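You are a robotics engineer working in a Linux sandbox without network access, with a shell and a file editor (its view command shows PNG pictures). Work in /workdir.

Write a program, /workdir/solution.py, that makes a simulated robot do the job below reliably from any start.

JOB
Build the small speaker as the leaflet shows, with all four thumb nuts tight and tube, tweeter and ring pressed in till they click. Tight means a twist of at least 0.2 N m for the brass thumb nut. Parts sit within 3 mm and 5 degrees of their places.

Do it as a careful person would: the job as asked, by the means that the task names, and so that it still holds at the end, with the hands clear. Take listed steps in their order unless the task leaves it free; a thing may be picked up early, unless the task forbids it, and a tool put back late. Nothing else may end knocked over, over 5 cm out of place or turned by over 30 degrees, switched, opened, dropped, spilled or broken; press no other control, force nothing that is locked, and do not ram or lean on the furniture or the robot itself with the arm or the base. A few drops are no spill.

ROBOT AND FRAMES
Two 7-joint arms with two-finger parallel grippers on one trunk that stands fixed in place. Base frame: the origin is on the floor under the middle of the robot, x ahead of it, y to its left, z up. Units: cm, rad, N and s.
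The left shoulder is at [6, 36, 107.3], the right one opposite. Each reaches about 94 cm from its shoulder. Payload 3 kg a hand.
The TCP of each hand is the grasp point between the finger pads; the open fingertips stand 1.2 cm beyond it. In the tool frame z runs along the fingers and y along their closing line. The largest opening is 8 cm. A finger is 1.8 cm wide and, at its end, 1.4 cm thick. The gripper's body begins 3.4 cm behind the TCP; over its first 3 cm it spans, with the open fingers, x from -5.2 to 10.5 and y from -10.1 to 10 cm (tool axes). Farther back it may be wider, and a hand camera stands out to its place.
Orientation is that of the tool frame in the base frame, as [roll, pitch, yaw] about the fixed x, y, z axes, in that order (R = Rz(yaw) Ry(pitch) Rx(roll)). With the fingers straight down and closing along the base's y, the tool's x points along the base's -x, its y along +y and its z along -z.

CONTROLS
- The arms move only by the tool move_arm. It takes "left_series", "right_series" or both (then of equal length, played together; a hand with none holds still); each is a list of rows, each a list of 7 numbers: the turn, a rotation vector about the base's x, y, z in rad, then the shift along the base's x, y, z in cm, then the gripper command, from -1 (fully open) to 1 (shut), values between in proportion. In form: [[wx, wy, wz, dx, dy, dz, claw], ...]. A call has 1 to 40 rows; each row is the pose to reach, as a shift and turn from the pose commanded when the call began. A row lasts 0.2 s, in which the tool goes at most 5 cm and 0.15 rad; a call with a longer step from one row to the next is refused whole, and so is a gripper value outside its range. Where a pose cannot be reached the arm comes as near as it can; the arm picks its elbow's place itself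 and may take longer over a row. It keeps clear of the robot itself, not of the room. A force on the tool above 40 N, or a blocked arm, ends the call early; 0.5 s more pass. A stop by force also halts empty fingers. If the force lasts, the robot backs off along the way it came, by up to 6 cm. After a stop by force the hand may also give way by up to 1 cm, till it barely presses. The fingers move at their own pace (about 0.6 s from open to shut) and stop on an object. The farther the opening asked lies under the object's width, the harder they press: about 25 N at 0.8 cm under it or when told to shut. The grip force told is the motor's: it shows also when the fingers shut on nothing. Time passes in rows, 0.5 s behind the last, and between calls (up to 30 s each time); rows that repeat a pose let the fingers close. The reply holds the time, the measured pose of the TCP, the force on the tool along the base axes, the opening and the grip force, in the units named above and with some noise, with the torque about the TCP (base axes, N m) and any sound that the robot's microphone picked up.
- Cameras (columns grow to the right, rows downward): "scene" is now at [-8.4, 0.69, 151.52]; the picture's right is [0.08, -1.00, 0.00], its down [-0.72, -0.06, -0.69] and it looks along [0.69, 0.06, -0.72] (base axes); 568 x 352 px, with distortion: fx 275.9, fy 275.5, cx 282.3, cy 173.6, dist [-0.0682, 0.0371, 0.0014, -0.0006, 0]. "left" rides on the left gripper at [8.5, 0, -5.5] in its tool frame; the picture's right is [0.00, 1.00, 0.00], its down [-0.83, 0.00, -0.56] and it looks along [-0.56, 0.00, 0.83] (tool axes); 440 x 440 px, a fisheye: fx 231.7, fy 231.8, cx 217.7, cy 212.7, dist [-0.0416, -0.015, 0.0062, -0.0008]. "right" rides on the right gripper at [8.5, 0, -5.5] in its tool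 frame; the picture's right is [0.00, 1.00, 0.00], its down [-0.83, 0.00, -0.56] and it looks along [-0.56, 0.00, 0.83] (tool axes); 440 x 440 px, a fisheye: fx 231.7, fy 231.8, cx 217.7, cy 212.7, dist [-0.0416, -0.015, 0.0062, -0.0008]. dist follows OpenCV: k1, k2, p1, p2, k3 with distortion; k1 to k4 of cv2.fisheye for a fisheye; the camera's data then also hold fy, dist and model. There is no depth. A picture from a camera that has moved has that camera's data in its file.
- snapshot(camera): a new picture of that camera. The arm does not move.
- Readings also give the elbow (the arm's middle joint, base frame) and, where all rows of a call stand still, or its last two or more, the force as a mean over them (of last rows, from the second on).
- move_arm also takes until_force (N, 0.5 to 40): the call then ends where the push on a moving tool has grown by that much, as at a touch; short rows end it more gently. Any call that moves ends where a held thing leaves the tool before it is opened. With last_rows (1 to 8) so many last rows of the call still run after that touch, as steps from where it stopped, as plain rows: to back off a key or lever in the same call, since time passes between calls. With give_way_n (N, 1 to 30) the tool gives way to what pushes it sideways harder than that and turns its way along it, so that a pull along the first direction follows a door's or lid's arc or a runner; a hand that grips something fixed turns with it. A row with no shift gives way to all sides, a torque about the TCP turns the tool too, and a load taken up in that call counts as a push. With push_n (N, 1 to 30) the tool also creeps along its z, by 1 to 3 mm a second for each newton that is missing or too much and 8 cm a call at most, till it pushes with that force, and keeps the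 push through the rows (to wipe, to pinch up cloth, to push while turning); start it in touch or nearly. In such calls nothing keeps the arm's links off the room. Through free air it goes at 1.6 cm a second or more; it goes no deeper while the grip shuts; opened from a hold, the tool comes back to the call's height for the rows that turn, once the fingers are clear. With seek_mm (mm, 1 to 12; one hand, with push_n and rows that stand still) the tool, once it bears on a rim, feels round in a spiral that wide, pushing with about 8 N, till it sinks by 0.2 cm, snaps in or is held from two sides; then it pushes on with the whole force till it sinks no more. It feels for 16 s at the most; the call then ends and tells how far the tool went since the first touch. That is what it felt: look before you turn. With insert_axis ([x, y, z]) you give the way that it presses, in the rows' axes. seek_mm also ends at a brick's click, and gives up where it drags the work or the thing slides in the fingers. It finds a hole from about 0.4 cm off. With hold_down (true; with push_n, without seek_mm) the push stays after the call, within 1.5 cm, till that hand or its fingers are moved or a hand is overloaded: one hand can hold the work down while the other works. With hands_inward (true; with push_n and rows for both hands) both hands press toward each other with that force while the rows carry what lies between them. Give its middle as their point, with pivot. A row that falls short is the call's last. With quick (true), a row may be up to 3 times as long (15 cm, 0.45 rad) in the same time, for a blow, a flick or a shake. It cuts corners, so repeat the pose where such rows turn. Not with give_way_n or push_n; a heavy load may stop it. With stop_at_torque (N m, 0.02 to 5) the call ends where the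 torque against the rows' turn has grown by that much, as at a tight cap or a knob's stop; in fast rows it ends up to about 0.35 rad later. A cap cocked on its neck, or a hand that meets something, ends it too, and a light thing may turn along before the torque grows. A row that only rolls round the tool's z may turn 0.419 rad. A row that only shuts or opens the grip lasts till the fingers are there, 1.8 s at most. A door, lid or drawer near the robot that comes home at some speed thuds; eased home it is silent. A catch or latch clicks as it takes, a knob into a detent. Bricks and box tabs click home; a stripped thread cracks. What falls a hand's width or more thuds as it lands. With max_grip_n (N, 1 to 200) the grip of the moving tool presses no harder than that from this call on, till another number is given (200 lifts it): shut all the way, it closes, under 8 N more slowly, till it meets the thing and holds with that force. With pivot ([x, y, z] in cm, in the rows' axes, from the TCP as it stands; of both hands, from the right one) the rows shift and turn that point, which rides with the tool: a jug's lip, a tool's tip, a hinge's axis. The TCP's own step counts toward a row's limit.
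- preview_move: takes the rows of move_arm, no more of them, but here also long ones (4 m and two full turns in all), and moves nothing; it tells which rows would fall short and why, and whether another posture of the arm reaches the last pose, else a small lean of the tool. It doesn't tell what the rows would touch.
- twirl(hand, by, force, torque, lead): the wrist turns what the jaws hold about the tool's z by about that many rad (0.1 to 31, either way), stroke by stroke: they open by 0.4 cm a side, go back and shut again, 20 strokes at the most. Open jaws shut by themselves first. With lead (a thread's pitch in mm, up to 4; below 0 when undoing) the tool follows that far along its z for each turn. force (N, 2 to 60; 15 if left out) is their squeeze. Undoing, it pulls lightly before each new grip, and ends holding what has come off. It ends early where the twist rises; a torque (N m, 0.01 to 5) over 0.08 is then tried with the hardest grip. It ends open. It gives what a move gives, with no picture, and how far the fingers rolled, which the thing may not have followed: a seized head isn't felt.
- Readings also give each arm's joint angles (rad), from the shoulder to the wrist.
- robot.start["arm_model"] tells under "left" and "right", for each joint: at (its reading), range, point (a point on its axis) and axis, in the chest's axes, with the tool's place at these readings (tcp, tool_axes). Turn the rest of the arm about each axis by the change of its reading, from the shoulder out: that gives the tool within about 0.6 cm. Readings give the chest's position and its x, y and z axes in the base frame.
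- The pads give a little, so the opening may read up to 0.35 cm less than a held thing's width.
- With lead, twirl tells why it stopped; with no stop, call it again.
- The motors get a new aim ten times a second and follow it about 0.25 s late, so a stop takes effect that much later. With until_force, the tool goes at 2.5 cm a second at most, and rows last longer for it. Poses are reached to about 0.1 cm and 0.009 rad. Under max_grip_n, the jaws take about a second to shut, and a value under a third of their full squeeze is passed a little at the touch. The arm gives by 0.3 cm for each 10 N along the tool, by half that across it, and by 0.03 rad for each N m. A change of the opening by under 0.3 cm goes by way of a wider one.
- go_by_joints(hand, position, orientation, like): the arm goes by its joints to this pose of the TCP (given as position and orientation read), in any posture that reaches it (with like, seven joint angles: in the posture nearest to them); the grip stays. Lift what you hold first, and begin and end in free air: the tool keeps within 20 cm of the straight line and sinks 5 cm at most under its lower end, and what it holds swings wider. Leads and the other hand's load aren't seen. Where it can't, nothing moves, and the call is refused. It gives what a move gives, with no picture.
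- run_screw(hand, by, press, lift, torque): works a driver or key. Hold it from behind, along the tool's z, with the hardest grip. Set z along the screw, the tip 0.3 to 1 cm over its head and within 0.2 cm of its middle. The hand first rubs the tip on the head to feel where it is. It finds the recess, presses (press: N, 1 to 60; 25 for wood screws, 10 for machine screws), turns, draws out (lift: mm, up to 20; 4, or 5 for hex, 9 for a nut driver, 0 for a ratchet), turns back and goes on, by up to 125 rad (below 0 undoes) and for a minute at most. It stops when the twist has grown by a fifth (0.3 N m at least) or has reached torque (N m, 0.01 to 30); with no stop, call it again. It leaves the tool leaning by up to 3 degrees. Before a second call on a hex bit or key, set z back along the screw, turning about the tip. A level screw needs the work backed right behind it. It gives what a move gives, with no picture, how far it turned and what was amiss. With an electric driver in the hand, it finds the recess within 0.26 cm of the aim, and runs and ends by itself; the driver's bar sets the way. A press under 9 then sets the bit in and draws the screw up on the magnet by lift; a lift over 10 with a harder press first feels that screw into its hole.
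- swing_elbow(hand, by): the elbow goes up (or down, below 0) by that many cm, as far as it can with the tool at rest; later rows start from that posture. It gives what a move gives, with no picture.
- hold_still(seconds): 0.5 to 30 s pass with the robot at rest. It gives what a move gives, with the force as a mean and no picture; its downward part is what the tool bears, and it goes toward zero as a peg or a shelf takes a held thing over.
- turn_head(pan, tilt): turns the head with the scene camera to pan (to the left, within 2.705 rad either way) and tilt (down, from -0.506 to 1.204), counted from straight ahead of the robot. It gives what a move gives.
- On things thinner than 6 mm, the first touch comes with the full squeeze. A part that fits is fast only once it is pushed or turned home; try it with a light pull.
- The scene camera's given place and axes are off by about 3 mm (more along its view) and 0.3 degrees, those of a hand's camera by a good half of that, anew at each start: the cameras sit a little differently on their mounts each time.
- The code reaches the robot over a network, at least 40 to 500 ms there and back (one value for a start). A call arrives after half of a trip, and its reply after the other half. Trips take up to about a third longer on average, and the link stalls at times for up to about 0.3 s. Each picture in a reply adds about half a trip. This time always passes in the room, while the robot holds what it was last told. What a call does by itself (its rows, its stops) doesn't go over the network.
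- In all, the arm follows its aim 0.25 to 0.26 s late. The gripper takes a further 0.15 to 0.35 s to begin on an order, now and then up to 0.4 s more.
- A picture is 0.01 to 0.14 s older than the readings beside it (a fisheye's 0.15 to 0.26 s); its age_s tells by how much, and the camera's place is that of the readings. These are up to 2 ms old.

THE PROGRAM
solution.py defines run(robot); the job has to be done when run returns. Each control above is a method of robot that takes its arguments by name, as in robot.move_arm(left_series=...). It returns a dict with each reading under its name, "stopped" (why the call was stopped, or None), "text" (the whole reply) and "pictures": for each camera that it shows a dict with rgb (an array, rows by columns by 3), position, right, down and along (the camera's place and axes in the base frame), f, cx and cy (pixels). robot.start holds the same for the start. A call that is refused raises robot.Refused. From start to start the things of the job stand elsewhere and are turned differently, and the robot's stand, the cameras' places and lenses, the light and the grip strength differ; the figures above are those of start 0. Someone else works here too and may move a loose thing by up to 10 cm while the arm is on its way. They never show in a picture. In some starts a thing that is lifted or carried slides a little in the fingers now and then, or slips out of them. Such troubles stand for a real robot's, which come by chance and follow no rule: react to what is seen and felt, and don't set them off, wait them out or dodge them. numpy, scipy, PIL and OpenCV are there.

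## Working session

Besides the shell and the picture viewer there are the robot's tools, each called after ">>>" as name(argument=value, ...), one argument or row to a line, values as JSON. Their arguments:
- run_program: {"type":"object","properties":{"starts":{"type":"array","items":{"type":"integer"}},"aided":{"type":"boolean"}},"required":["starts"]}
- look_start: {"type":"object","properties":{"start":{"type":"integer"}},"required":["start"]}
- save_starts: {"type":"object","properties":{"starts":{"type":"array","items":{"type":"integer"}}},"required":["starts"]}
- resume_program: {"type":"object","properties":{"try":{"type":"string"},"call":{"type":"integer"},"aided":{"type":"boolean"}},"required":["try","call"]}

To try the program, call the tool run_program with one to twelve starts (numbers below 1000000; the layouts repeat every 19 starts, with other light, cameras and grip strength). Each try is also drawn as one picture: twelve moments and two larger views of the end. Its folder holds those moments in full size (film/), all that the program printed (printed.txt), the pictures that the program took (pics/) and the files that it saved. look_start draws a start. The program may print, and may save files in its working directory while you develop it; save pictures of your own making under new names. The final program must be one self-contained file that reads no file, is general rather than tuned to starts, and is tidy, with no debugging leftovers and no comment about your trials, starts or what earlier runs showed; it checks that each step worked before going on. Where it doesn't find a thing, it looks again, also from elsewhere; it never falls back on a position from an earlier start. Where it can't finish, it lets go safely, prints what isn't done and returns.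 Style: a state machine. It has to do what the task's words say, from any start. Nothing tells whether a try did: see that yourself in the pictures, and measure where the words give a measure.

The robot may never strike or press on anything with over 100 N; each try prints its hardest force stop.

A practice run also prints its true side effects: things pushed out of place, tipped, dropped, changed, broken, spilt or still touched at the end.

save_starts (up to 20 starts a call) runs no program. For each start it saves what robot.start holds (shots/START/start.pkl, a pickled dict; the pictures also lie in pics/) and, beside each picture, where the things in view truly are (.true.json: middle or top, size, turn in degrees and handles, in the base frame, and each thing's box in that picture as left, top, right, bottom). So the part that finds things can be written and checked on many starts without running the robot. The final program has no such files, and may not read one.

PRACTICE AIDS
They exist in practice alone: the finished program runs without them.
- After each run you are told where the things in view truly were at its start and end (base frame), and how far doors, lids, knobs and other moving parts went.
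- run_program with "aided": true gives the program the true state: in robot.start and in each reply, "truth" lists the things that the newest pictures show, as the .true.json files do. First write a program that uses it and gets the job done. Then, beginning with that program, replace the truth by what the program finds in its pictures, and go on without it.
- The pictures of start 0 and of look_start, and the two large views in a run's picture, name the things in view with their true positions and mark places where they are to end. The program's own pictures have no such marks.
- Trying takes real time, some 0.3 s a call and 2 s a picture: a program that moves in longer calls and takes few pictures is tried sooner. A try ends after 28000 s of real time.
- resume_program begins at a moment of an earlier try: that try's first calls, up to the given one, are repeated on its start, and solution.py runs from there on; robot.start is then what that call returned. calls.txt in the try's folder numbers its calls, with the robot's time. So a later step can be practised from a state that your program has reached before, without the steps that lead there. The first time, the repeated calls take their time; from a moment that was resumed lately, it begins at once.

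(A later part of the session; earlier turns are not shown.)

```bash
cd /workdir; sed -n 1,330p dev/src/80_job.py
```

```text
# ---------------------------------------------------------------- the job, as a state machine

SEATED, TIGHT = 0.12, 0.2  # N m at which a nut bears on the woofer, and at which it is tight
THREAD_PITCH = 0.1
PATIENCE = 10  # troubles borne on one step
MEETING = (54, 0, 98)  # where the hands pass a part
CLICKING = (TUBE, TWEETER, RING)


class Job:
    """Each state is a method that does one thing, checks it, and returns the next state or raises Trouble."""

    def __init__(self, robot):
        self.robot = robot
        self.readings = {**robot.start, "clicks": 0}
        self.arms = [Arm(robot, self.readings, side) for side in ("right", "left")]
        self.bench = Bench()
        self.planner = Planner(self.bench, self.arms)
        self.step = self.part = self.grasp = self.goal = None
        self.begin_step()

    def begin_step(self):
        self.troubles = self.rounds = self.searches = self.surveys = self.tries = self.nudges = 0
        self.failed_grasps = []
        self.waiting = []
        self.stuck = []
        self.readings["clicks"] = 0

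    def run(self):
        state = self.find_bench
        while state:
            try:
                state = state()
            except (Trouble, self.robot.Refused) as trouble:
                print(f"{self.step.title if self.step else 'start'}: {trouble}")
                self.troubles += 1
                if state in (self.locate, self.pick) and self.grasp:
                    self.failed_grasps.append(self.grasp)
                endings = {self.finish: self.withdraw, self.withdraw: None}
                state = endings.get(state, self.recover if self.troubles <= PATIENCE else self.finish)
        undone = [step.title for step in self.bench.steps if not step.done]
        print("Not done: " + ", ".join(undone) if undone else "The speaker is built.")

    # ---- moving and looking

    @property
    def place(self):
        return self.bench.cabinet @ self.step.place

    def use(self, arm):
        if arm is not self.arm:
            self.park()
            self.arm = arm

    def park(self):
        self.travel(self.arm.rest)
        if self.arm.splay > 7:
            self.arm.raise_elbow()

    def travel(self, goal, rest=0):
        """Go over everything to the goal, and by feel where it lies close to something."""
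        arm = self.arm
        waypoints = route(arm, goal, self.bench.terrain())
        high = waypoints[-1].p[2] > goal.p[2] + 0.1
        if arm.move(*waypoints, rest=0 if high else rest) or high and arm.feel(goal):
            raise Trouble("the hand met something on its way")

    def look_from(self, pose):
        self.arm.opening = 8.0
        self.travel(pose, rest=2)
        return self.arm.look()

    def look_at(self, target, offset, turns):
        """Pictures of the target, one for each of these turns of the hand."""
        terrain, arm = self.bench.terrain(), self.arm
        return [self.look_from(vantage(arm, target, arm.bearing(target) - arm.sign * (t + np.array([0, 0.3, -0.3])),
                                       terrain, offset)) for t in turns]

    def nearest_arm(self, point):
        return min(self.arms, key=lambda arm: norm(point - arm.shoulder) - 4 * (arm is self.arm))

    def sight_cabinet(self, views):
        """Bring the cabinet's pose up to date; False if the pictures don't show it where it was."""
        bench, arm = self.bench, self.arm
        others = bench.loose_bodies() + ([(arm.load.kind.solid, views[-1].tool @ arm.held)] if arm.load else [])
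        riders = [(solid, place) for solid, place in bench.fittings if solid is not PAD]
        pose = fit(bench.housing, bench.cabinet, views, others, ON_GROUND, (9, 5, 2.5, 2), riders)
        if edge_support(bench.housing, pose, views, others + [(solid, pose @ place) for solid, place in riders]) < 0.3:
            return False
        bench.cabinet = pose.levelled().at_height(bench.cabinet.p[2])
        return True

    def sight_load(self, view):
        """Bring up to date how the load sits in the fingers."""
        solid, before = self.arm.load.kind.solid, view.tool @ self.arm.held
        spin = 0.05 if solid is BOARD else 0.01
        sag = 0.02 * (solid is BAFFLE)
        firm = stiffness((0.2, 0.03, 0.01 + 5 * sag), (0.002 + sag, 0.002 + sag, spin), view.tool.R)
        slack = stiffness((0.5, 0.03, 0.5), (0.005, 0.25, 3 * spin), view.tool.R)
        best = Sighting(solid, fit(solid, before, [view], belief=firm), [view])
        slips = [(0, 0)] if best.good else itertools.product((0, 0.4), (0, 0.2, -0.2, 0.45, -0.45))
        starts = [view.tool @ PINCH @ Pose(UP * z, turn(EY * a)) @ PINCH.inverse() @ self.arm.held for z, a in slips]
        slid = max((sight(solid, start, [view], belief=slack) for start in starts), key=lambda seen: seen.edges + seen.colour)
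        if slid.edges + slid.colour > best.edges + best.colour + 0.15:
            best = slid
        self.arm.held = view.tool.inverse() @ best.pose

    def let_go(self, play):
        """Open the fingers by this much; the load is then a loose part again."""
        arm = self.arm
        if arm.load:
            arm.load.pose = arm.pose @ arm.held
            arm.load = None
        arm.grip(arm.gap + play)

    # ---- states: getting to know the bench

    def find_bench(self):
        for arm in self.arms[::-1]:
            arm.move(arm.pose.at_height(max(arm.pose.p[2], 100)), arm.rest)
        for gaze in (None, (0, 0.8), (0.3, 0.9), (-0.3, 0.9), (0, 0.55), (0, 1.1)):
            if gaze:
                self.arm.call("turn_head", pan=gaze[0], tilt=gaze[1])
            if self.bench.find_from_afar(View(self.robot.snapshot(camera="scene")["pictures"]["scene"], Camera())):
                return self.survey
        raise Trouble("the cabinet and the baffle are not in sight")

    def calibrate_camera(self):
        """Learn how this arm's camera sits from pictures of the baffle and the cabinet, and find both more exactly."""
        arm, bench = self.arm, self.bench
        baffle = bench.loose("baffle")[0]
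        views = []
        for yaw, lean, eye in ((0, 0.3, (-17, 3, 17)), (0, -0.45, (0, 0, 21)), (-1.3, -0.2, (-2, 6, 21)),
                               (-2.6, -0.2, (6, 3, 22)), (-0.5, 0, (6, 0, 24))):
            pose = Pose(R=turn(UP * yaw * arm.sign) @ turn(-EY * lean) @ DOWN)
            pose = pose.shifted(baffle.pose.p + np.multiply(eye, (1, arm.sign, 1)) - pose(CAMERA_MOUNT.p))
            views.append(self.look_from(arm.within_reach(pose)))
        seen = best_pose(BAFFLE, [baffle.pose.R, baffle.pose.R @ turn(UP * math.pi)], baffle.pose.p, views[1:4],
                         radius=2, heights=(-1.6, -0.8, 0, 0.8), belief=LEVEL)
        drift = seen.pose.p - baffle.pose.p
        cabinet = fit(CABINET, bench.cabinet.shifted(drift), views, belief=ON_GROUND, reaches=(8, 4))
        cabinet, pose = calibrate(arm.camera, views, [(CABINET, cabinet), (BAFFLE, seen.pose)])
        if min(edge_support(BAFFLE, pose, [view]) for view in views[:4]) < 0.4:
            arm.camera.seat = Pose()
            raise Trouble("the pictures of the baffle disagree")
        balance(arm.camera, views, pose)
        bench.mat = bench.mat.shifted(cabinet.p - bench.cabinet.p)
        bench.cabinet, baffle.pose = cabinet, pose

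    def survey_views(self, variant):
        """Pictures of this arm's side of the table, each variant from other places."""
        arm = self.arm
        spots = [(-4.5, 20), (4.5, 33), (-4.5, 44), (-13.5, 33)] + [(-13, 6), (9, 10)] * (variant > 0)
        yaw = -arm.sign * (0, 0.9, -0.5, 1.8)[variant % 4]
        return [self.look_from(arm.within_reach(tool_pose(self.bench.mat([x, y * arm.sign, 26 - 2 * (variant % 3)]), yaw)))
                for x, y in spots]

    def survey(self):
        bench = self.bench
        views, levels = [], []
        for arm in self.arms:
            self.use(arm)
            self.calibrate_camera()
            levels.append(bench.cabinet.p[2])
            views += self.survey_views(0)
        bench.cabinet = bench.cabinet.levelled().at_height(np.mean(levels))
        bench.mat = fit(MAT, bench.mat.at_height(np.mean(levels)), views, bench.bodies(), ON_GROUND)
        bench.find_parts(views, bench.mat.p, TABLE, KINDS.values())
        return self.choose

    def review(self):
        """Make sure that nothing has come into the hand's way, and that the cabinet has not been pushed."""
        bench = self.bench
        spot = np.append(self.arm.pose.p[:2], bench.terrain().height(self.arm.pose.p, 1.5))
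        views = self.look_at(spot, (5, 0, 16), (-0.5, 0.7))
        bench.follow_parts(views, spot)
        bench.find_parts(views, spot, 12, KINDS.values())
        views = self.look_at(bench.cabinet(UP * RIM), (5, 0, 16), [0])
        return self.choose if self.sight_cabinet(views) else self.find_cabinet

    def find_cabinet(self):
        """The cabinet is not where it was: look for it from the head."""
        bench = self.bench
        self.travel(self.arm.rest.at_height(bench.mat.p[2] + 22))
        view = View(self.robot.snapshot(camera="scene")["pictures"]["scene"], Camera())
        seen = sweep(bench.housing, bench.cabinet, [view])
        if seen.edges > 0.3:
            bench.cabinet = seen.pose.at_height(bench.cabinet.p[2])
        raise Trouble("the cabinet had to be looked for")

    def search(self):
        """Look for a missing part: where it was last, then all over the table."""
        bench, part = self.bench, self.part
        self.searches += 1
        if part.last_seen is not None and self.searches % 3:
            spot, part.last_seen = part.last_seen, None
            spot = np.append(spot[:2], bench.terrain().height(spot, 1.5))
            self.use(self.nearest_arm(spot))
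            views = self.look_at(spot, (5, 0, 16), (-0.5, 0.7))
            self.sight_cabinet(views)
            fallen_in = Sighting(part.kind.solid, self.place, views, bench.bodies())
            if part.kind is self.step.kind and fallen_in.good:
                part.pose = self.place
            elif part.kind.solid is BAFFLE:
                seen = sweep(BAFFLE, Pose(spot + UP * 0.4, bench.cabinet.R), views, bench.bodies())
                part.pose = seen.pose if seen.fair else None
            for on_top in (False, True):
                bench.find_parts(views, spot, 15, [part.kind], on_top)
            return self.choose
        self.surveys += 1
        for arm in sorted(self.arms, key=lambda arm: arm is not self.arm):
            self.use(arm)
            views = self.survey_views(self.surveys)
            for on_top in (False, True):
                bench.find_parts(views, bench.mat.p, TABLE + 6 * (self.surveys > 1), [part.kind], on_top)
            if part.pose:
                return self.choose
        self.troubles += 2
        raise Trouble(f"a {part.kind.name} is nowhere to be seen")

    # ---- states: taking a part

    def plan_grasp(self, favourite=None):
        self.grasp = self.planner.grasp(self.part, None if self.waiting else self.step, favourite, self.failed_grasps,
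                                        self.stuck + [grasp.part for grasp in self.waiting])
        return self.grasp

    def choose(self):
        """Go for a part just lost, else for that of the next step or for what has to be moved out of its way."""
        self.step = next((step for step in self.bench.steps if not step.done), None)
        self.rounds += 1
        if not self.step or self.rounds > 2 * PATIENCE:
            return self.finish
        if self.arm.splay > 14:
            self.park()
        lost = [part for part in self.bench.parts if not part.pose and part.last_seen is not None]
        self.part = lost[0] if lost else self.bench.part_for(self.step)
        if not self.part.pose:
            return self.search
        self.waiting = []
        while self.plan_grasp() and self.grasp.blockers:
            self.waiting.append(self.grasp)
            self.part = self.grasp.blockers[0]
        return self.slide_cabinet if self.grasp and not self.grasp.ready else self.locate

    def slide_cabinet(self):
        """Draw the cabinet over the mat, into reach or out of the hand's way."""
        bench, shift = self.bench, self.grasp.shift
        arm, grip, opening = max(self.planner.handles(), key=lambda handle: min(
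            handle[0].spare_reach((bench.cabinet @ handle[1]).shifted(by)) for by in (0, shift)))
        self.use(arm)
        arm.opening = opening
        self.travel((bench.cabinet @ grip).shifted(UP * 4), rest=2)
        if not self.sight_cabinet([arm.look()]):
            return self.find_cabinet
        goal = bench.cabinet @ grip
        arm.move(goal.shifted(UP * 2), pace=1)
        arm.feel(goal)
        if norm(arm.pose.p - goal.p) > 0.3:
            raise Trouble("the fingers missed their hold on the cabinet")
        arm.grip(0)
        if arm.gap > 0.7:
            arm.move(arm.pose.shifted(shift), pace=0.6)
            bench.cabinet = bench.cabinet.shifted(flat(arm.pose.p - goal.p))
        arm.grip(arm.gap + 0.7)
        arm.move(arm.pose.shifted(UP * 2), arm.pose.shifted(UP * 6), pace=1.5, rest=1)
        return self.choose if self.sight_cabinet([arm.look()]) else self.find_cabinet

    def sight_part(self, views):
        """Bring the part's pose up to date; False if the last picture doesn't show it there."""
        part, solid = self.part, self.part.kind.solid
        others = self.bench.bodies(part)
        seen = sight(solid, part.pose, views, others)
        if not seen.good or seen.pose.tilt > 0.3 and len(views) < 3:
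            foot = np.append(part.pose(solid.middle)[:2], part.pose(solid.creases[0])[:, 2].min())
            seen = max(seen, identify(part.kind, foot, views, others))
        if solid in LOOK_ALIKE:
            seen = max(seen, sight(solid, seen.pose @ LOOK_ALIKE[solid], views, others))
        if not seen.fair or Sighting(solid, seen.pose, views[-1:], others).absent:
            part.last_seen, part.pose = part.pose.p, None
            return False
        off = seen.middle - self.place(solid.middle)
        if part.kind is not self.step.kind or seen.pose.tilt > 0.4 or off[2] > 0.17 or norm(flat(off)) > 0.5:
            part.pose = self.bench.settle(part, seen, views)
        elif solid is PAD:
            part.pose = sight(solid, seen.pose.levelled().at_height(self.place.p[2]), views, others, ON_GROUND).pose
        else:
            part.pose = standing(self.place.p, seen.pose.yaw)  # so low, its pegs, studs or hole leave it no play
        return True

    def next_in_place(self):
        """The state that goes on with the part where it lies; None if it has to be picked up."""
        part, solid = self.part, self.part.kind.solid
        off = self.place.inverse() @ part.pose
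        if solid is NUT and norm(flat(off.p)) < 0.35 and off.tilt < 0.15 and off.p[2] < 0.5:
            self.goal = tool_pose(self.place(UP * off.p[2] + self.step.kind.grip.p))
            return self.reach_nut
        if solid is PAD and self.bench.carries(part) and off(solid.middle)[2] < 2.3:
            return self.nudge_pad
        if self.step.misfit(self.bench.cabinet, part.pose) < 1:
            return self.press if solid in CLICKING else self.check
        return None

    def locate(self):
        """Look at the part and its neighbours from close by, last from where the hand goes in."""
        part, grasp = self.part, self.grasp
        top = part.pose(part.kind.solid.middle) + UP * part.kind.solid.middle[2]
        self.use(grasp.arm if grasp else self.nearest_arm(top))
        arm = self.arm
        if grasp:
            yaws = arm.lean_and_yaw(grasp.pose)[1] + np.array([0.9, -0.9, 1.4, -1.4, 0.55, -0.55]) * arm.sign
            views = [self.look_from(vantage(arm, top, yaws, self.bench.terrain(), (2, 0, 7)))]
            views.append(self.look_from(grasp.approach))
        else:
            views = self.look_at(top, (3, 0, 8), (-0.5, 0.6))
        for _ in range(3):
            if not self.sight_part(views):
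                raise Trouble(f"the {part.kind.name} is not where it was")
            self.bench.follow_parts(views, part.pose.p, part)
            if not self.waiting and self.next_in_place():
                return self.next_in_place()
            grasp = self.plan_grasp(grasp)
            if not grasp:
                self.stuck.append(part)
                raise Trouble(f"the {part.kind.name} cannot be gripped as it lies")
            if not grasp.ready:
                return self.choose
            if norm(grasp.arm.pose.p - grasp.approach.p) < 1.5 and grasp.arm.pose.angle_to(grasp.pose) < 0.3:
                break
```

```bash
cd /workdir; sed -n 331,620p dev/src/80_job.py
```

```text
            self.use(grasp.arm)
            views.append(self.look_from(grasp.approach))
        return self.pick

    def pick(self):
        arm, part, grasp = self.arm, self.part, self.grasp
        arm.opening = grasp.opening
        arm.move(grasp.approach.toward(grasp.pose, 0.4), pace=1.2)
        if arm.feel(grasp.pose):
            arm.move(arm.pose.shifted(UP * 0.06))
        miss = arm.pose.local(grasp.pose.p)
        if norm(miss) > 0.4 or arm.pose.angle_to(grasp.pose) > 0.05:
            raise Trouble(f"the fingers did not get around the {part.kind.name}")
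        arm.grip(0)
        if not (0.8 if grasp.rough else grasp.width - 0.45) < arm.gap < grasp.width + 0.25:
            raise Trouble(f"the fingers did not shut on the {part.kind.name} as planned")
        arm.take(part, grasp.held.shifted(miss * [1, 0, 1]))
        self.tries = 0
        arm.move(arm.pose.shifted(UP * 2), pace=0.8)
        return self.carry if grasp.direct else self.hand_over if grasp.inverted else self.set_down

    def hand_over(self):
        """Turn a part that lay upside down, by passing it to the other hand."""
        giver, part = self.arm, self.arm.load
        taker = next(arm for arm in self.arms if arm is not giver)
        self.travel(tool_pose(MEETING, 0, -EX * giver.sign * QUARTER), rest=2)
        self.sight_load(giver.look())
        goal = receiving_pose(taker, giver)
        taker.opening = part.kind.width + 1.8
        try:
            if not (taker.move(goal.shifted(-7 * goal.axis)) or taker.feel(goal)):
                taker.grip(0)
            if abs(taker.gap - part.kind.width) > 0.45:
                raise Trouble(f"the other hand did not get hold of the {part.kind.name}")
            taker.take(part, taker.pose.inverse() @ giver.pose @ giver.held)
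            self.arm, giver.load = taker, None
        finally:
            idle = giver if self.arm is taker else taker
            idle.grip(idle.gap + 1.2)
            idle.move(idle.pose.shifted(-7 * idle.pose.axis), pace=1)
            idle.move(idle.rest)
        return self.set_down

    def set_down(self):
        """Stand the load on a free spot, to be taken anew."""
        arm, part = self.arm, self.arm.load
        self.sight_load(arm.look())
        goal = (self.planner.set_down_pose(arm, self.grasp.taker, self.waiting) or self.planner.set_down_pose(arm, arm, [])
                or self.grasp.pose)
        self.travel(goal.shifted(UP * 1.6))
        arm.feel(goal.shifted(-UP * 0.4), pace=0.3, force=3)
        self.let_go(1.5)
        if part.pose.tilt < 0.5:
            part.pose = part.pose.levelled().at_height(self.bench.mat.p[2])
        depth = 1.2 - arm.held(part.kind.solid.creases[0])[:, 2].min()
        arm.move(arm.pose.shifted(-arm.pose.axis * (depth + 1.2)), pace=0.6)
        return self.choose

    # ---- states: fitting a part

    def carry(self):
        """Hold the part just above its place and line it up by sight; the baffle is first tipped to see past it."""
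        arm, kind = self.arm, self.step.kind
        above = UP * (kind.entry + 0.9)
        if kind.solid is BAFFLE:
            self.travel(seat(arm, kind, self.place, arm.held).shifted(UP * 12).turned(-EY * 0.6), rest=2)
            if not self.sight_cabinet([arm.look()]):
                return self.find_cabinet
        for _ in range(3):
            self.travel(seat(arm, kind, self.place, arm.held).shifted(above), rest=2)
            view = arm.look()
            self.sight_load(view)
            if kind.solid is not BAFFLE and not self.sight_cabinet([view]):
                return self.find_cabinet
            self.goal = seat(arm, kind, self.place, arm.held).shifted(arm.pose.p - view.tool.p)
            lean = norm(arm.lean_and_yaw(self.goal)[0])
            if kind.solid in (BOARD, NUT) and (lean > 0.05 or abs(arm.held.p[0]) > 0.4) or lean > 0.25:
                return self.set_down
            if norm(flat(self.goal.p - arm.pose.p)) < 0.7 and arm.pose.angle_to(self.goal) < 0.06:
                arm.move(self.goal.shifted(above - UP * 0.4), pace=0.5)
                return {PAD: self.lay_in, NUT: self.start_nut}.get(kind.solid, self.insert)
        raise Trouble("the part could not be lined up")

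    def lower(self, goal, slack):
        """Lower the load by feel till it is within the slack of the goal, or clicks; True if it got there."""
        arm = self.arm
        sought = False
        for _ in range(6):
            before = arm.pose.p[2]
            arm.feel(goal.shifted(-UP * slack), pace=0.5 if before > goal.p[2] + 4.5 else 0.3)
            if arm.pose.p[2] < goal.p[2] + slack or self.readings["clicks"] > 0:
                return True
            if before - arm.pose.p[2] < 0.1:
                if sought:
                    return False
                arm.move(arm.pose, rest=1, push_n=5, seek_mm=3)
                goal, sought = Pose(arm.pose.p, goal.R).at_height(goal.p[2]), True
        return False

    def lay_in(self):
        """The end wall leaves the fingers no room near the floor, so a pad is let go as low as they get."""
        goal = self.goal.at_height(self.bench.cabinet.p[2] + RIM - 0.4)
        self.arm.feel(goal)
        if self.arm.pose.p[2] > goal.p[2] + 0.6:
            raise Trouble("the pad caught on something")
        self.let_go(0.4)
        return self.check

    def nudge_pad(self):
        """Draw a pad over the cabinet's floor toward its place, under the fingertips."""
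        self.use(self.nearest_arm(self.place.p))
        arm = self.arm
        arm.opening = 0.8
        path = self.planner.drag_path(arm, self.part, self.place)
        self.nudges += 1
        if not path or self.nudges > PATIENCE:
            raise Trouble("the pad cannot be drawn to its place")
        self.travel(path[0].shifted(UP * 0.7))
        arm.feel(path[0].shifted(-UP * 0.4), pace=0.15, force=1.5)
        if abs(arm.pose.p[2] - path[0].p[2]) > 0.35:
            raise Trouble("the fingertips missed the pad")
        arm.move(*[pose.at_height(arm.aim.p[2] - 0.08) for pose in path], pace=0.15, push_n=2)
        arm.move(arm.pose.shifted(UP), pace=0.5)
        self.part.pose = path[-1] @ path[0].inverse() @ self.part.pose
        return self.check

    def insert(self):
        solid = self.step.kind.solid
        if not (self.lower(self.goal.shifted(UP * 0.6), 0.15) if solid is RING else self.lower(self.goal, 0.4)):
            raise Trouble("the part does not go down into its place")
        self.let_go(0.8)
        return self.press if solid in CLICKING else self.check

    def touch_home(self, step, force):
        """Press a clicking part with the fingertips; a tweeter under its ring is held by the flange instead."""
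        arm, kind = self.arm, step.kind
        covered = kind.solid is TWEETER and self.step.kind.solid is RING
        top, arm.opening = {TUBE: (4.47, 2.2), TWEETER: (2.45, 3.0), RING: (1.28, 3.2)}[kind.solid]
        if covered:
            top, arm.opening = 1.85, 5.6
        goal = tool_pose(self.bench.cabinet(step.place.p + UP * (top + 1.2)), self.bench.cabinet.yaw)
        self.travel(goal.shifted(UP * 3.6))
        if covered:
            arm.feel(goal)
            arm.grip(0, max_grip_n=10)
            if self.readings["clicks"] < 1:
                arm.feel(goal.shifted(-UP * 0.4), pace=0.1, force=force)
            arm.grip(5.6, max_grip_n=200)
        else:
            arm.feel(goal.shifted(UP * 0.8))
            arm.feel(goal.shifted(-UP * (0.3 + 0.05 * force)), pace=0.15, force=force)
        arm.move(arm.pose.shifted(UP * 3.5), pace=1)

    def press(self):
        """Press the part in till it clicks; if a catch pops open meanwhile, press the parts before it again too."""
        steps = [step for step in self.bench.steps[::-1] if step.kind.solid in CLICKING and (step.done or step is self.step)]
        self.arm.move(self.arm.pose.shifted(UP * 2.5), pace=1)
        for force, step in itertools.product((4, 7, 12), steps):
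            if self.readings["clicks"] > 0:
                break
            self.touch_home(step, force)
        if self.readings["clicks"] < 1:
            raise Trouble("no click was heard")
        return self.check

    def start_nut(self):
        """Set the nut on its stud, turn it into the thread under a light push, and try it with a pull."""
        arm = self.arm
        if not self.lower(self.goal.shifted(UP * (STUD_TOP - 0.35 - self.step.place.p[2])), 0.25):
            raise Trouble("the nut does not find its stud")
        axis = Pose(arm.pose(arm.held.p))
        arm.move(*[axis @ standing([0, 0, 0], -a) @ axis.inverse() @ arm.pose for a in np.linspace(0, 2 * ROLL, 20)[1:]], push_n=4)
        self.goal = tool_pose(arm.pose(arm.held.p * [1, 1, 0]), arm.lean_and_yaw(arm.pose)[1])
        if not arm.feel(arm.pose.shifted(UP * 0.9), pace=0.1, force=8) or arm.pose.p[2] > self.goal.p[2] + 0.25:
            raise Trouble("the nut did not catch its thread")
        self.let_go(0.9)
        arm.move(self.goal)
        return self.spin_nut

    def reach_nut(self):
        """Put the open fingers around a nut that is on its thread already."""
        self.use(self.nearest_arm(self.goal.p))
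        self.arm.opening = self.step.kind.width + 0.9
        self.travel(self.goal)
        return self.spin_nut

    def wind_back(self, yaw):
        """Open the fingers and turn them back around the nut, to this yaw from the wrist's middle."""
        arm = self.arm
        arm.opening = self.step.kind.width + 0.9
        shift = self.goal.p - arm.aim.p
        back = arm.lean_and_yaw(arm.aim)[1] - arm.middle_yaw(self.goal.p) - yaw
        arm.play([arm.row(), arm.row(shift=shift), *arm.roll_rows(back, shift=shift)], max_grip_n=200)

    def spin_nut(self):
        """Run the nut down in long strokes, with a grip so light that it slips before the thread is strained."""
        arm, kind = self.arm, self.step.kind
        lowest = self.place(kind.grip.p)[2]
        for _ in range(11):
            self.goal = self.goal.at_height(max(lowest, self.goal.p[2] - THREAD_PITCH * ROLL / math.pi))
            self.wind_back(ROLL)
            arm.opening = 0
            stopped = arm.play([arm.row(), *arm.roll_rows(2 * ROLL)], max_grip_n=15, stop_at_torque=SEATED)["stopped"]
            if abs(arm.gap - kind.width) > 0.4:
                raise Trouble("the nut is not between the fingers")
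            if stopped:
                return self.tighten
        raise Trouble("the nut does not come to bear")

    def tighten(self):
        """Turn the nut slowly, with the full grip, till it has stood up to the twist twice.

        The stop counts from the twist at the call's start. A weak grip may slip, so later strokes ask a little less."""
        arm = self.arm
        for twist in np.linspace(TIGHT + 0.08, TIGHT + 0.03, 4):
            self.wind_back(1.5)
            arm.grip(0)
            strokes = (arm.play(arm.roll_rows(1.25, step=0.07), stop_at_torque=max(0.1, twist - arm.twist)) for _ in range(2))
            if all("torque" in str(reply["stopped"]) for reply in strokes):
                arm.grip(self.step.kind.width + 0.9)
                self.part.pose = self.place
                return self.check
        raise Trouble("the nut did not come tight")

    def check(self):
        """See that the part sits in its place."""
        bench, part, arm = self.bench, self.part, self.arm
        solid = part.kind.solid
        top = self.place(UP * solid.high[2])
        yaw = arm.lean_and_yaw(arm.pose)[1]
        arm.move(arm.pose.at_height(max(arm.pose.p[2] + 1, top[2] + 2.5, bench.cabinet.p[2] + RIM + 1.5)), pace=1.5)
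        views = [self.look_from(vantage(arm, top, (yaw, 0), bench.terrain(), (7.5 if solid is PAD else 3, 0, 8)))]
        self.sight_cabinet(views)
        seen = sight(solid, self.place, views, bench.bodies(part), ON_GROUND)
        if seen.edges > 0.47 and seen.colour > 0.82 and (solid is PAD or self.step.misfit(bench.cabinet, seen.pose) < 1):
            part.pose = seen.pose
        else:
            views += self.look_at(top, (5, 0, 9), (0.9,))
            self.sight_cabinet(views)
            part.pose = part.pose if self.nudges else self.place
            if not self.sight_part(views):
                raise Trouble("the part is not to be seen in its place")
        misfit = self.step.misfit(bench.cabinet, part.pose)
        if misfit > min(1, 0.65 + 0.1 * self.nudges) and self.next_in_place() == self.nudge_pad:
            return self.nudge_pad
        if misfit > 1:
            raise Trouble("the part does not sit in its place")
        self.step.done = True
        bench.parts.remove(part)
        self.begin_step()
        return self.choose

    # ---- states: trouble and the end

    def recover(self):
        """Get clear; then try again with the load, or begin the step anew."""
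        arm = self.arm
        if not self.step:
            return self.find_bench
        if not arm.load and arm.opening < 1:
            arm.grip(arm.gap + 0.8, max_grip_n=200)
        if arm.load and arm.feel(arm.pose.shifted(UP * 1.5), force=7):
            self.let_go(0.8)
        try:
            arm.move(arm.pose.shifted(UP * 3), pace=1)
        except Trouble:
            arm.feel(arm.pose.shifted(6 * unit(arm.rest.p - arm.pose.p)))
            raise
        self.tries += 1
        if arm.load:
            return self.carry if self.grasp.direct and self.tries < 3 else self.set_down
        return self.review if self.troubles > 1 else self.choose

    def finish(self):
        if self.arm.load:
            self.set_down()
        return self.withdraw if self.bench.mat else None

    def withdraw(self):
        """Let go of whatever is still held, as low as the hand gets, and take the hand clear."""
        if self.arm.load:
            with contextlib.suppress(Trouble):
                self.arm.feel(self.arm.pose.at_height(self.bench.mat.p[2]), force=3)
        self.let_go(0.8)
        self.park()


def run(robot):
    Job(robot).run()
```

```bash
cd /workdir; cat dev/src/70_bench.py
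```

```text
# ---------------------------------------------------------------- what is known of the bench

class Terrain:
    """The heights of the table and of the given bodies, on a grid in the frame of the mat."""

    CELL = 0.25
    HALF = np.array([50.0, 65.0])

    def __init__(self, mat, bodies):
        self.mat = mat
        x, y = np.meshgrid(*(np.arange(-h, h, self.CELL, np.float32) for h in self.HALF), indexing="ij")
        leaflet = np.clip((x - MAT.high[0] - 3.5) * 2, 0, 29) * (abs(y) < 24)
        heights = (mat.p[2] + MAT.low[2] + leaflet).astype(np.float32)
        for solid, pose in [(MAT, mat), *bodies]:
            cells = self._cells(pose(list(itertools.product(*zip(solid.low, solid.high)))))
            patch = tuple(slice(c.min(), c.max() + 1) for c in cells)
            eye = pose(solid.middle) + UP * 500
            rays = unit(mat(np.c_[x[patch].ravel(), y[patch].ravel(), 0 * x[patch].ravel()]) - eye)
            tops = eye[2] + rays[:, 2] * solid.cast(pose.local(eye), rays @ pose.R)[0]
            heights[patch] = np.maximum(heights[patch], tops.reshape(x[patch].shape))
        self.maps = {0: heights}

    def _cells(self, points):
        places = np.clip(self.mat.local(points)[..., :2] + self.HALF, 0, 2 * self.HALF - self.CELL)
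        return tuple(np.moveaxis(np.round(places / self.CELL).astype(int), -1, 0))

    def height(self, points, margin=0.0):
        """The highest ground within the margin of each point; with a margin below 0, the lowest."""
        cells = round(margin / self.CELL)
        if cells not in self.maps:
            disc = cv2.getStructuringElement(cv2.MORPH_ELLIPSE, (2 * abs(cells) + 1,) * 2)
            self.maps[cells] = (cv2.dilate if cells > 0 else cv2.erode)(self.maps[0], disc)
        return self.maps[cells][self._cells(points)]

    def room(self, points, margin):
        return (points[..., 2] - self.height(points, margin)).min(-1)

    def grid(self, middle, half, cell):
        """Points on the ground about the middle."""
        runs = (np.arange(-h, h + cell / 2, cell) for h in np.broadcast_to(half, 2))
        points = middle + np.stack(np.meshgrid(*runs, [0.0], indexing="ij"), -1)[:, :, 0] @ self.mat.R.T
        points[..., 2] = self.height(points)
        return points


class Part:
    """A loose part; its pose is None while it has not been found."""

    def __init__(self, kind):
        self.kind = kind
        self.pose = None
        self.last_seen = None


class Step:
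    """A step of the leaflet: a kind of part and its place in the cabinet's frame."""

    def __init__(self, name, x, y, z):
        self.kind = KINDS[name]
        self.place = Pose([x, y, z])
        self.done = False
        self.title = " ".join([["right", "left"][y > 0]] * (y != 0) + [["front", "rear"][x > 0]] * (name == "nut") + [name])

    def misfit(self, cabinet, pose):
        """How far a part at this pose is from its place: 1 at 3 mm or at 5 degrees."""
        off = (cabinet @ self.place).inverse() @ pose
        middle = self.kind.solid.middle
        angle = max(off.tilt, 0 if self.kind.round else abs(wrap(off.yaw, self.kind.period)))
        return max(norm(off(middle) - middle) / 0.3, angle / math.radians(5))


def leaflet():
    bays = (BAY_Y, -BAY_Y)
    return [Step("board", 0, 0, 1.6), *[Step("pad", 0, y, FLOOR) for y in bays], Step("baffle", 0, 0, RIM),
            *[Step("gasket", 0, -y, 8.9) for y in bays], *[Step("woofer", 0, y, 5.83) for y in bays],
            *[Step("nut", -x, -y, 10.08) for x, y in STUDS], Step("tube", TUBE_X, 0, 5.3),
            Step("tweeter", TWEETER_X, 0, 7.3), Step("ring", TWEETER_X, 0, 9.82)]


CLOSED_CABINET = Solid(
    *CABINET.shapes[:2], *[(*shape[:4], shape[4] + RIM, shape[5] + RIM, *shape[6:]) for shape in BAFFLE.shapes[:5]],
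    *[rod(STEEL, 0.3, RIM, STUD_TOP, x, y) for x, y in STUDS], step=0.4)
TABLE = np.array([24.0, 49.0])  # how far from the mat's middle parts are looked for
ON_GROUND = stiffness((1.0, 1.0, 0.001), (0.0001, 0.0001, 0.3))


class Bench:
    """The mat, the cabinet with what has been fitted, and the loose parts."""

    def __init__(self):
        self.mat = None
        self.cabinet = None
        self.steps = leaflet()
        self.parts = [Part(step.kind) for step in self.steps]

    def loose(self, name):
        return [part for part in self.parts if part.kind.name == name]

    def part_for(self, step):
        """A part for this step: one at its place, else one still to be found, else the outermost on its side."""
        def rank(part):
            if not part.pose:
                return 1, 0
            spot = self.cabinet.local(part.pose.p)
            return 2 * (norm(flat(spot - step.place.p)) > 2), -spot[1] * step.place.p[1]

        return min(self.loose(step.kind.name), key=rank)

    @property
    def closed(self):
        return not self.loose("baffle")

    @property
    def housing(self):
        return CLOSED_CABINET if self.closed else CABINET

    @property
    def fittings(self):
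        """(solid, place) of the fitted parts that show."""
        inside = (BOARD, PAD, BAFFLE) if self.closed else ()
        return [(step.kind.solid, step.place) for step in self.steps if step.done and step.kind.solid not in inside]

    def loose_bodies(self, *without):
        return [(part.kind.solid, part.pose) for part in self.parts if part.pose and part not in without]

    def bodies(self, *without):
        """(solid, pose) of the housing, of the fitted parts, and of the loose ones but for those given."""
        return ([(self.housing, self.cabinet)] + [(solid, self.cabinet @ place) for solid, place in self.fittings]
                + self.loose_bodies(*without))

    def carries(self, part):
        """Whether the part lies in or on the cabinet."""
        return (abs(self.cabinet.local(part.pose(part.kind.solid.middle))) < CABINET.high)[:2].all()

    def terrain(self, *without):
        return Terrain(self.mat, self.bodies(*without))

    def find_from_afar(self, view):
        """Find the baffle by its two large holes, then the cabinet and the mat; False if they don't show."""
        found = []
        grey = view.rgb.min(2)
        for level in range(70, 220, 20):
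            contours, tree = cv2.findContours((grey > level).astype(np.uint8), cv2.RETR_CCOMP, cv2.CHAIN_APPROX_NONE)
            holes = [(cv2.moments(c), tree[0, k, 3]) for k, c in enumerate(contours) if tree[0, k, 3] >= 0]
            holes = [(view.rays([m["m10"] / m["m00"], m["m01"] / m["m00"]]), k) for m, k in holes if 35 < m["m00"] < 500]
            for (a, j), (b, k) in itertools.combinations(holes, 2):
                a, b = a / -a[2], b / -b[2]
                depth = 2 * BAY_Y / norm(a - b)
                if j == k and 40 < depth < 120:
                    middle = view.pose.p + depth * (a + b) / 2 - UP * BAFFLE.high[2]
                    pose = standing(middle, wrap(math.atan2(b[0] - a[0], a[1] - b[1]), math.pi))
                    pose = fit(BAFFLE, pose, [view], belief=LEVEL)
                    found.append((edge_support(BAFFLE, pose, [view]), pose))
        support, baffle = max(found, key=lambda pair: pair[0], default=(0, None))
        if support < 0.45:
            return False
        others = [(BAFFLE, baffle)]
        turns = [baffle.R @ turn(UP * a) for a in (-0.15, 0, 0.15)]
        for solid, behind in ((CABINET, (15, 21)), (MAT, (5, 12))):
            best = max(best_pose(solid, turns, baffle([x, y, solid.low[2] - MAT.high[2]]), [view], others, radius=5,
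                                 heights=(0,), keep=1, belief=ON_GROUND, grain=0.7) for x in behind for y in (-6, 0, 6))
            if best.edges < 0.3:
                return False
            others.append((solid, best.pose))
        self.loose("baffle")[0].pose, self.cabinet, self.mat = (pose for _, pose in others)
        return True

    def settle(self, part, sighting, views):
        """The part's pose, laid flat on the ground below it where the pictures allow that."""
        solid, pose = part.kind.solid, sighting.pose
        if pose.tilt > 2.4 and part.kind.colour in (RED, BLUE):
            pose = overturned(solid, pose)
        if 0.3 < pose.tilt < math.pi - 0.3:
            return pose
        R = pose.turned(swing(pose.axis, UP * np.sign(pose.axis[2]))).R
        ground = self.terrain(part)
        outline = resting(solid, R, flat(sighting.middle))(solid.creases[0])
        rise = ground.height(outline) - outline[:, 2]
        even = np.ptp(ground.height(outline)) < 0.1
        best, least = pose, sighting.score - abs(sighting.score) * (0.2 if even else 0.04)
        for z in {round(float(rise.max()), 2), round(float(ground.height(sighting.middle)), 2)}:
            lying = resting(solid, R, np.append(sighting.middle[:2], z))
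            level = Sighting(solid, fit(solid, lying, views, self.bodies(part), ON_GROUND), views, self.bodies(part))
            if level.score > least:
                best, least = level.pose, level.score
        return best

    def hints(self, kind, views, middle, half, on_top):
        """Spots worth a closer look: beside the known things or, with on_top, also on those that it can be told from."""
        bodies = self.bodies()
        alike = [part.pose for part in self.parts if part.kind.solid is not BAFFLE and kind.colour not in VIVID]
        ground = Terrain(self.mat, [(solid, pose) for solid, pose in bodies if on_top and pose not in alike])
        grid = ground.grid(middle, half, 0.5)
        open_ground = np.ones(grid.shape[:2], bool)
        for solid, pose in bodies:
            if not on_top or pose in alike or solid is kind.solid:
                open_ground &= (abs(pose.local(grid) - solid.middle) > solid.high - solid.middle + [0.4, 0.4, 2]).any(2)
        return blobs(kind, views, grid, open_ground, bodies)

    def find_parts(self, views, middle, half, kinds, on_top=False):
        """Look in the views for the missing parts of these kinds, up to half from the middle."""
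        for kind in kinds:
            missing = [part for part in self.loose(kind.name) if not part.pose]
            if not missing:
                continue
            others, ground = self.bodies(), self.terrain()
            found, taken = [], [pose(solid.middle) for solid, pose in others if solid is kind.solid]
            for spot in self.hints(kind, views, middle, half, on_top)[:len(missing) + (3 if kind.colour in VIVID else 10)]:
                near = sorted((view for view in views if view.shows(spot[None] + UP, others)[0]),
                              key=lambda view: norm(view.pose.p - spot))
                if near and sum(sighting.good for sighting in found) < len(missing):
                    sighting = identify(kind, spot, near[:3], others, thorough=False)
                    outline = sighting.pose(kind.solid.creases[0])
                    borne = ground.room(outline, 1) < 1.5 and ground.room(outline, -1) > -1.5
                    if sighting.fair and borne and all(norm(sighting.middle - middle) > 0.8 * kind.width for middle in taken):
                        found.append(sighting)
                        taken.append(sighting.middle)
            for part, sighting in zip(missing, sorted(found, key=lambda sighting: -sighting.edges - sighting.colour)):
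                part.pose = sighting.pose

    def follow_parts(self, views, middle, *without):
        """Find anew those parts about the middle whose places the views show empty."""
        for part in self.parts:
            solid, before = part.kind.solid, part.pose
            if not before or part in without or solid is BAFFLE or norm(flat(before.p - middle)) > 20:
                continue
            seen = sight(solid, before, views, self.bodies(part))
            if seen.shown > 0.6 and seen.absent:
                part.pose = None
                self.find_parts(views, before.p, 12, [part.kind])
                part.pose = part.pose or before
            elif seen.good and norm(flat(seen.middle - before(solid.middle))) > 0.8:
                part.pose = seen.pose
```

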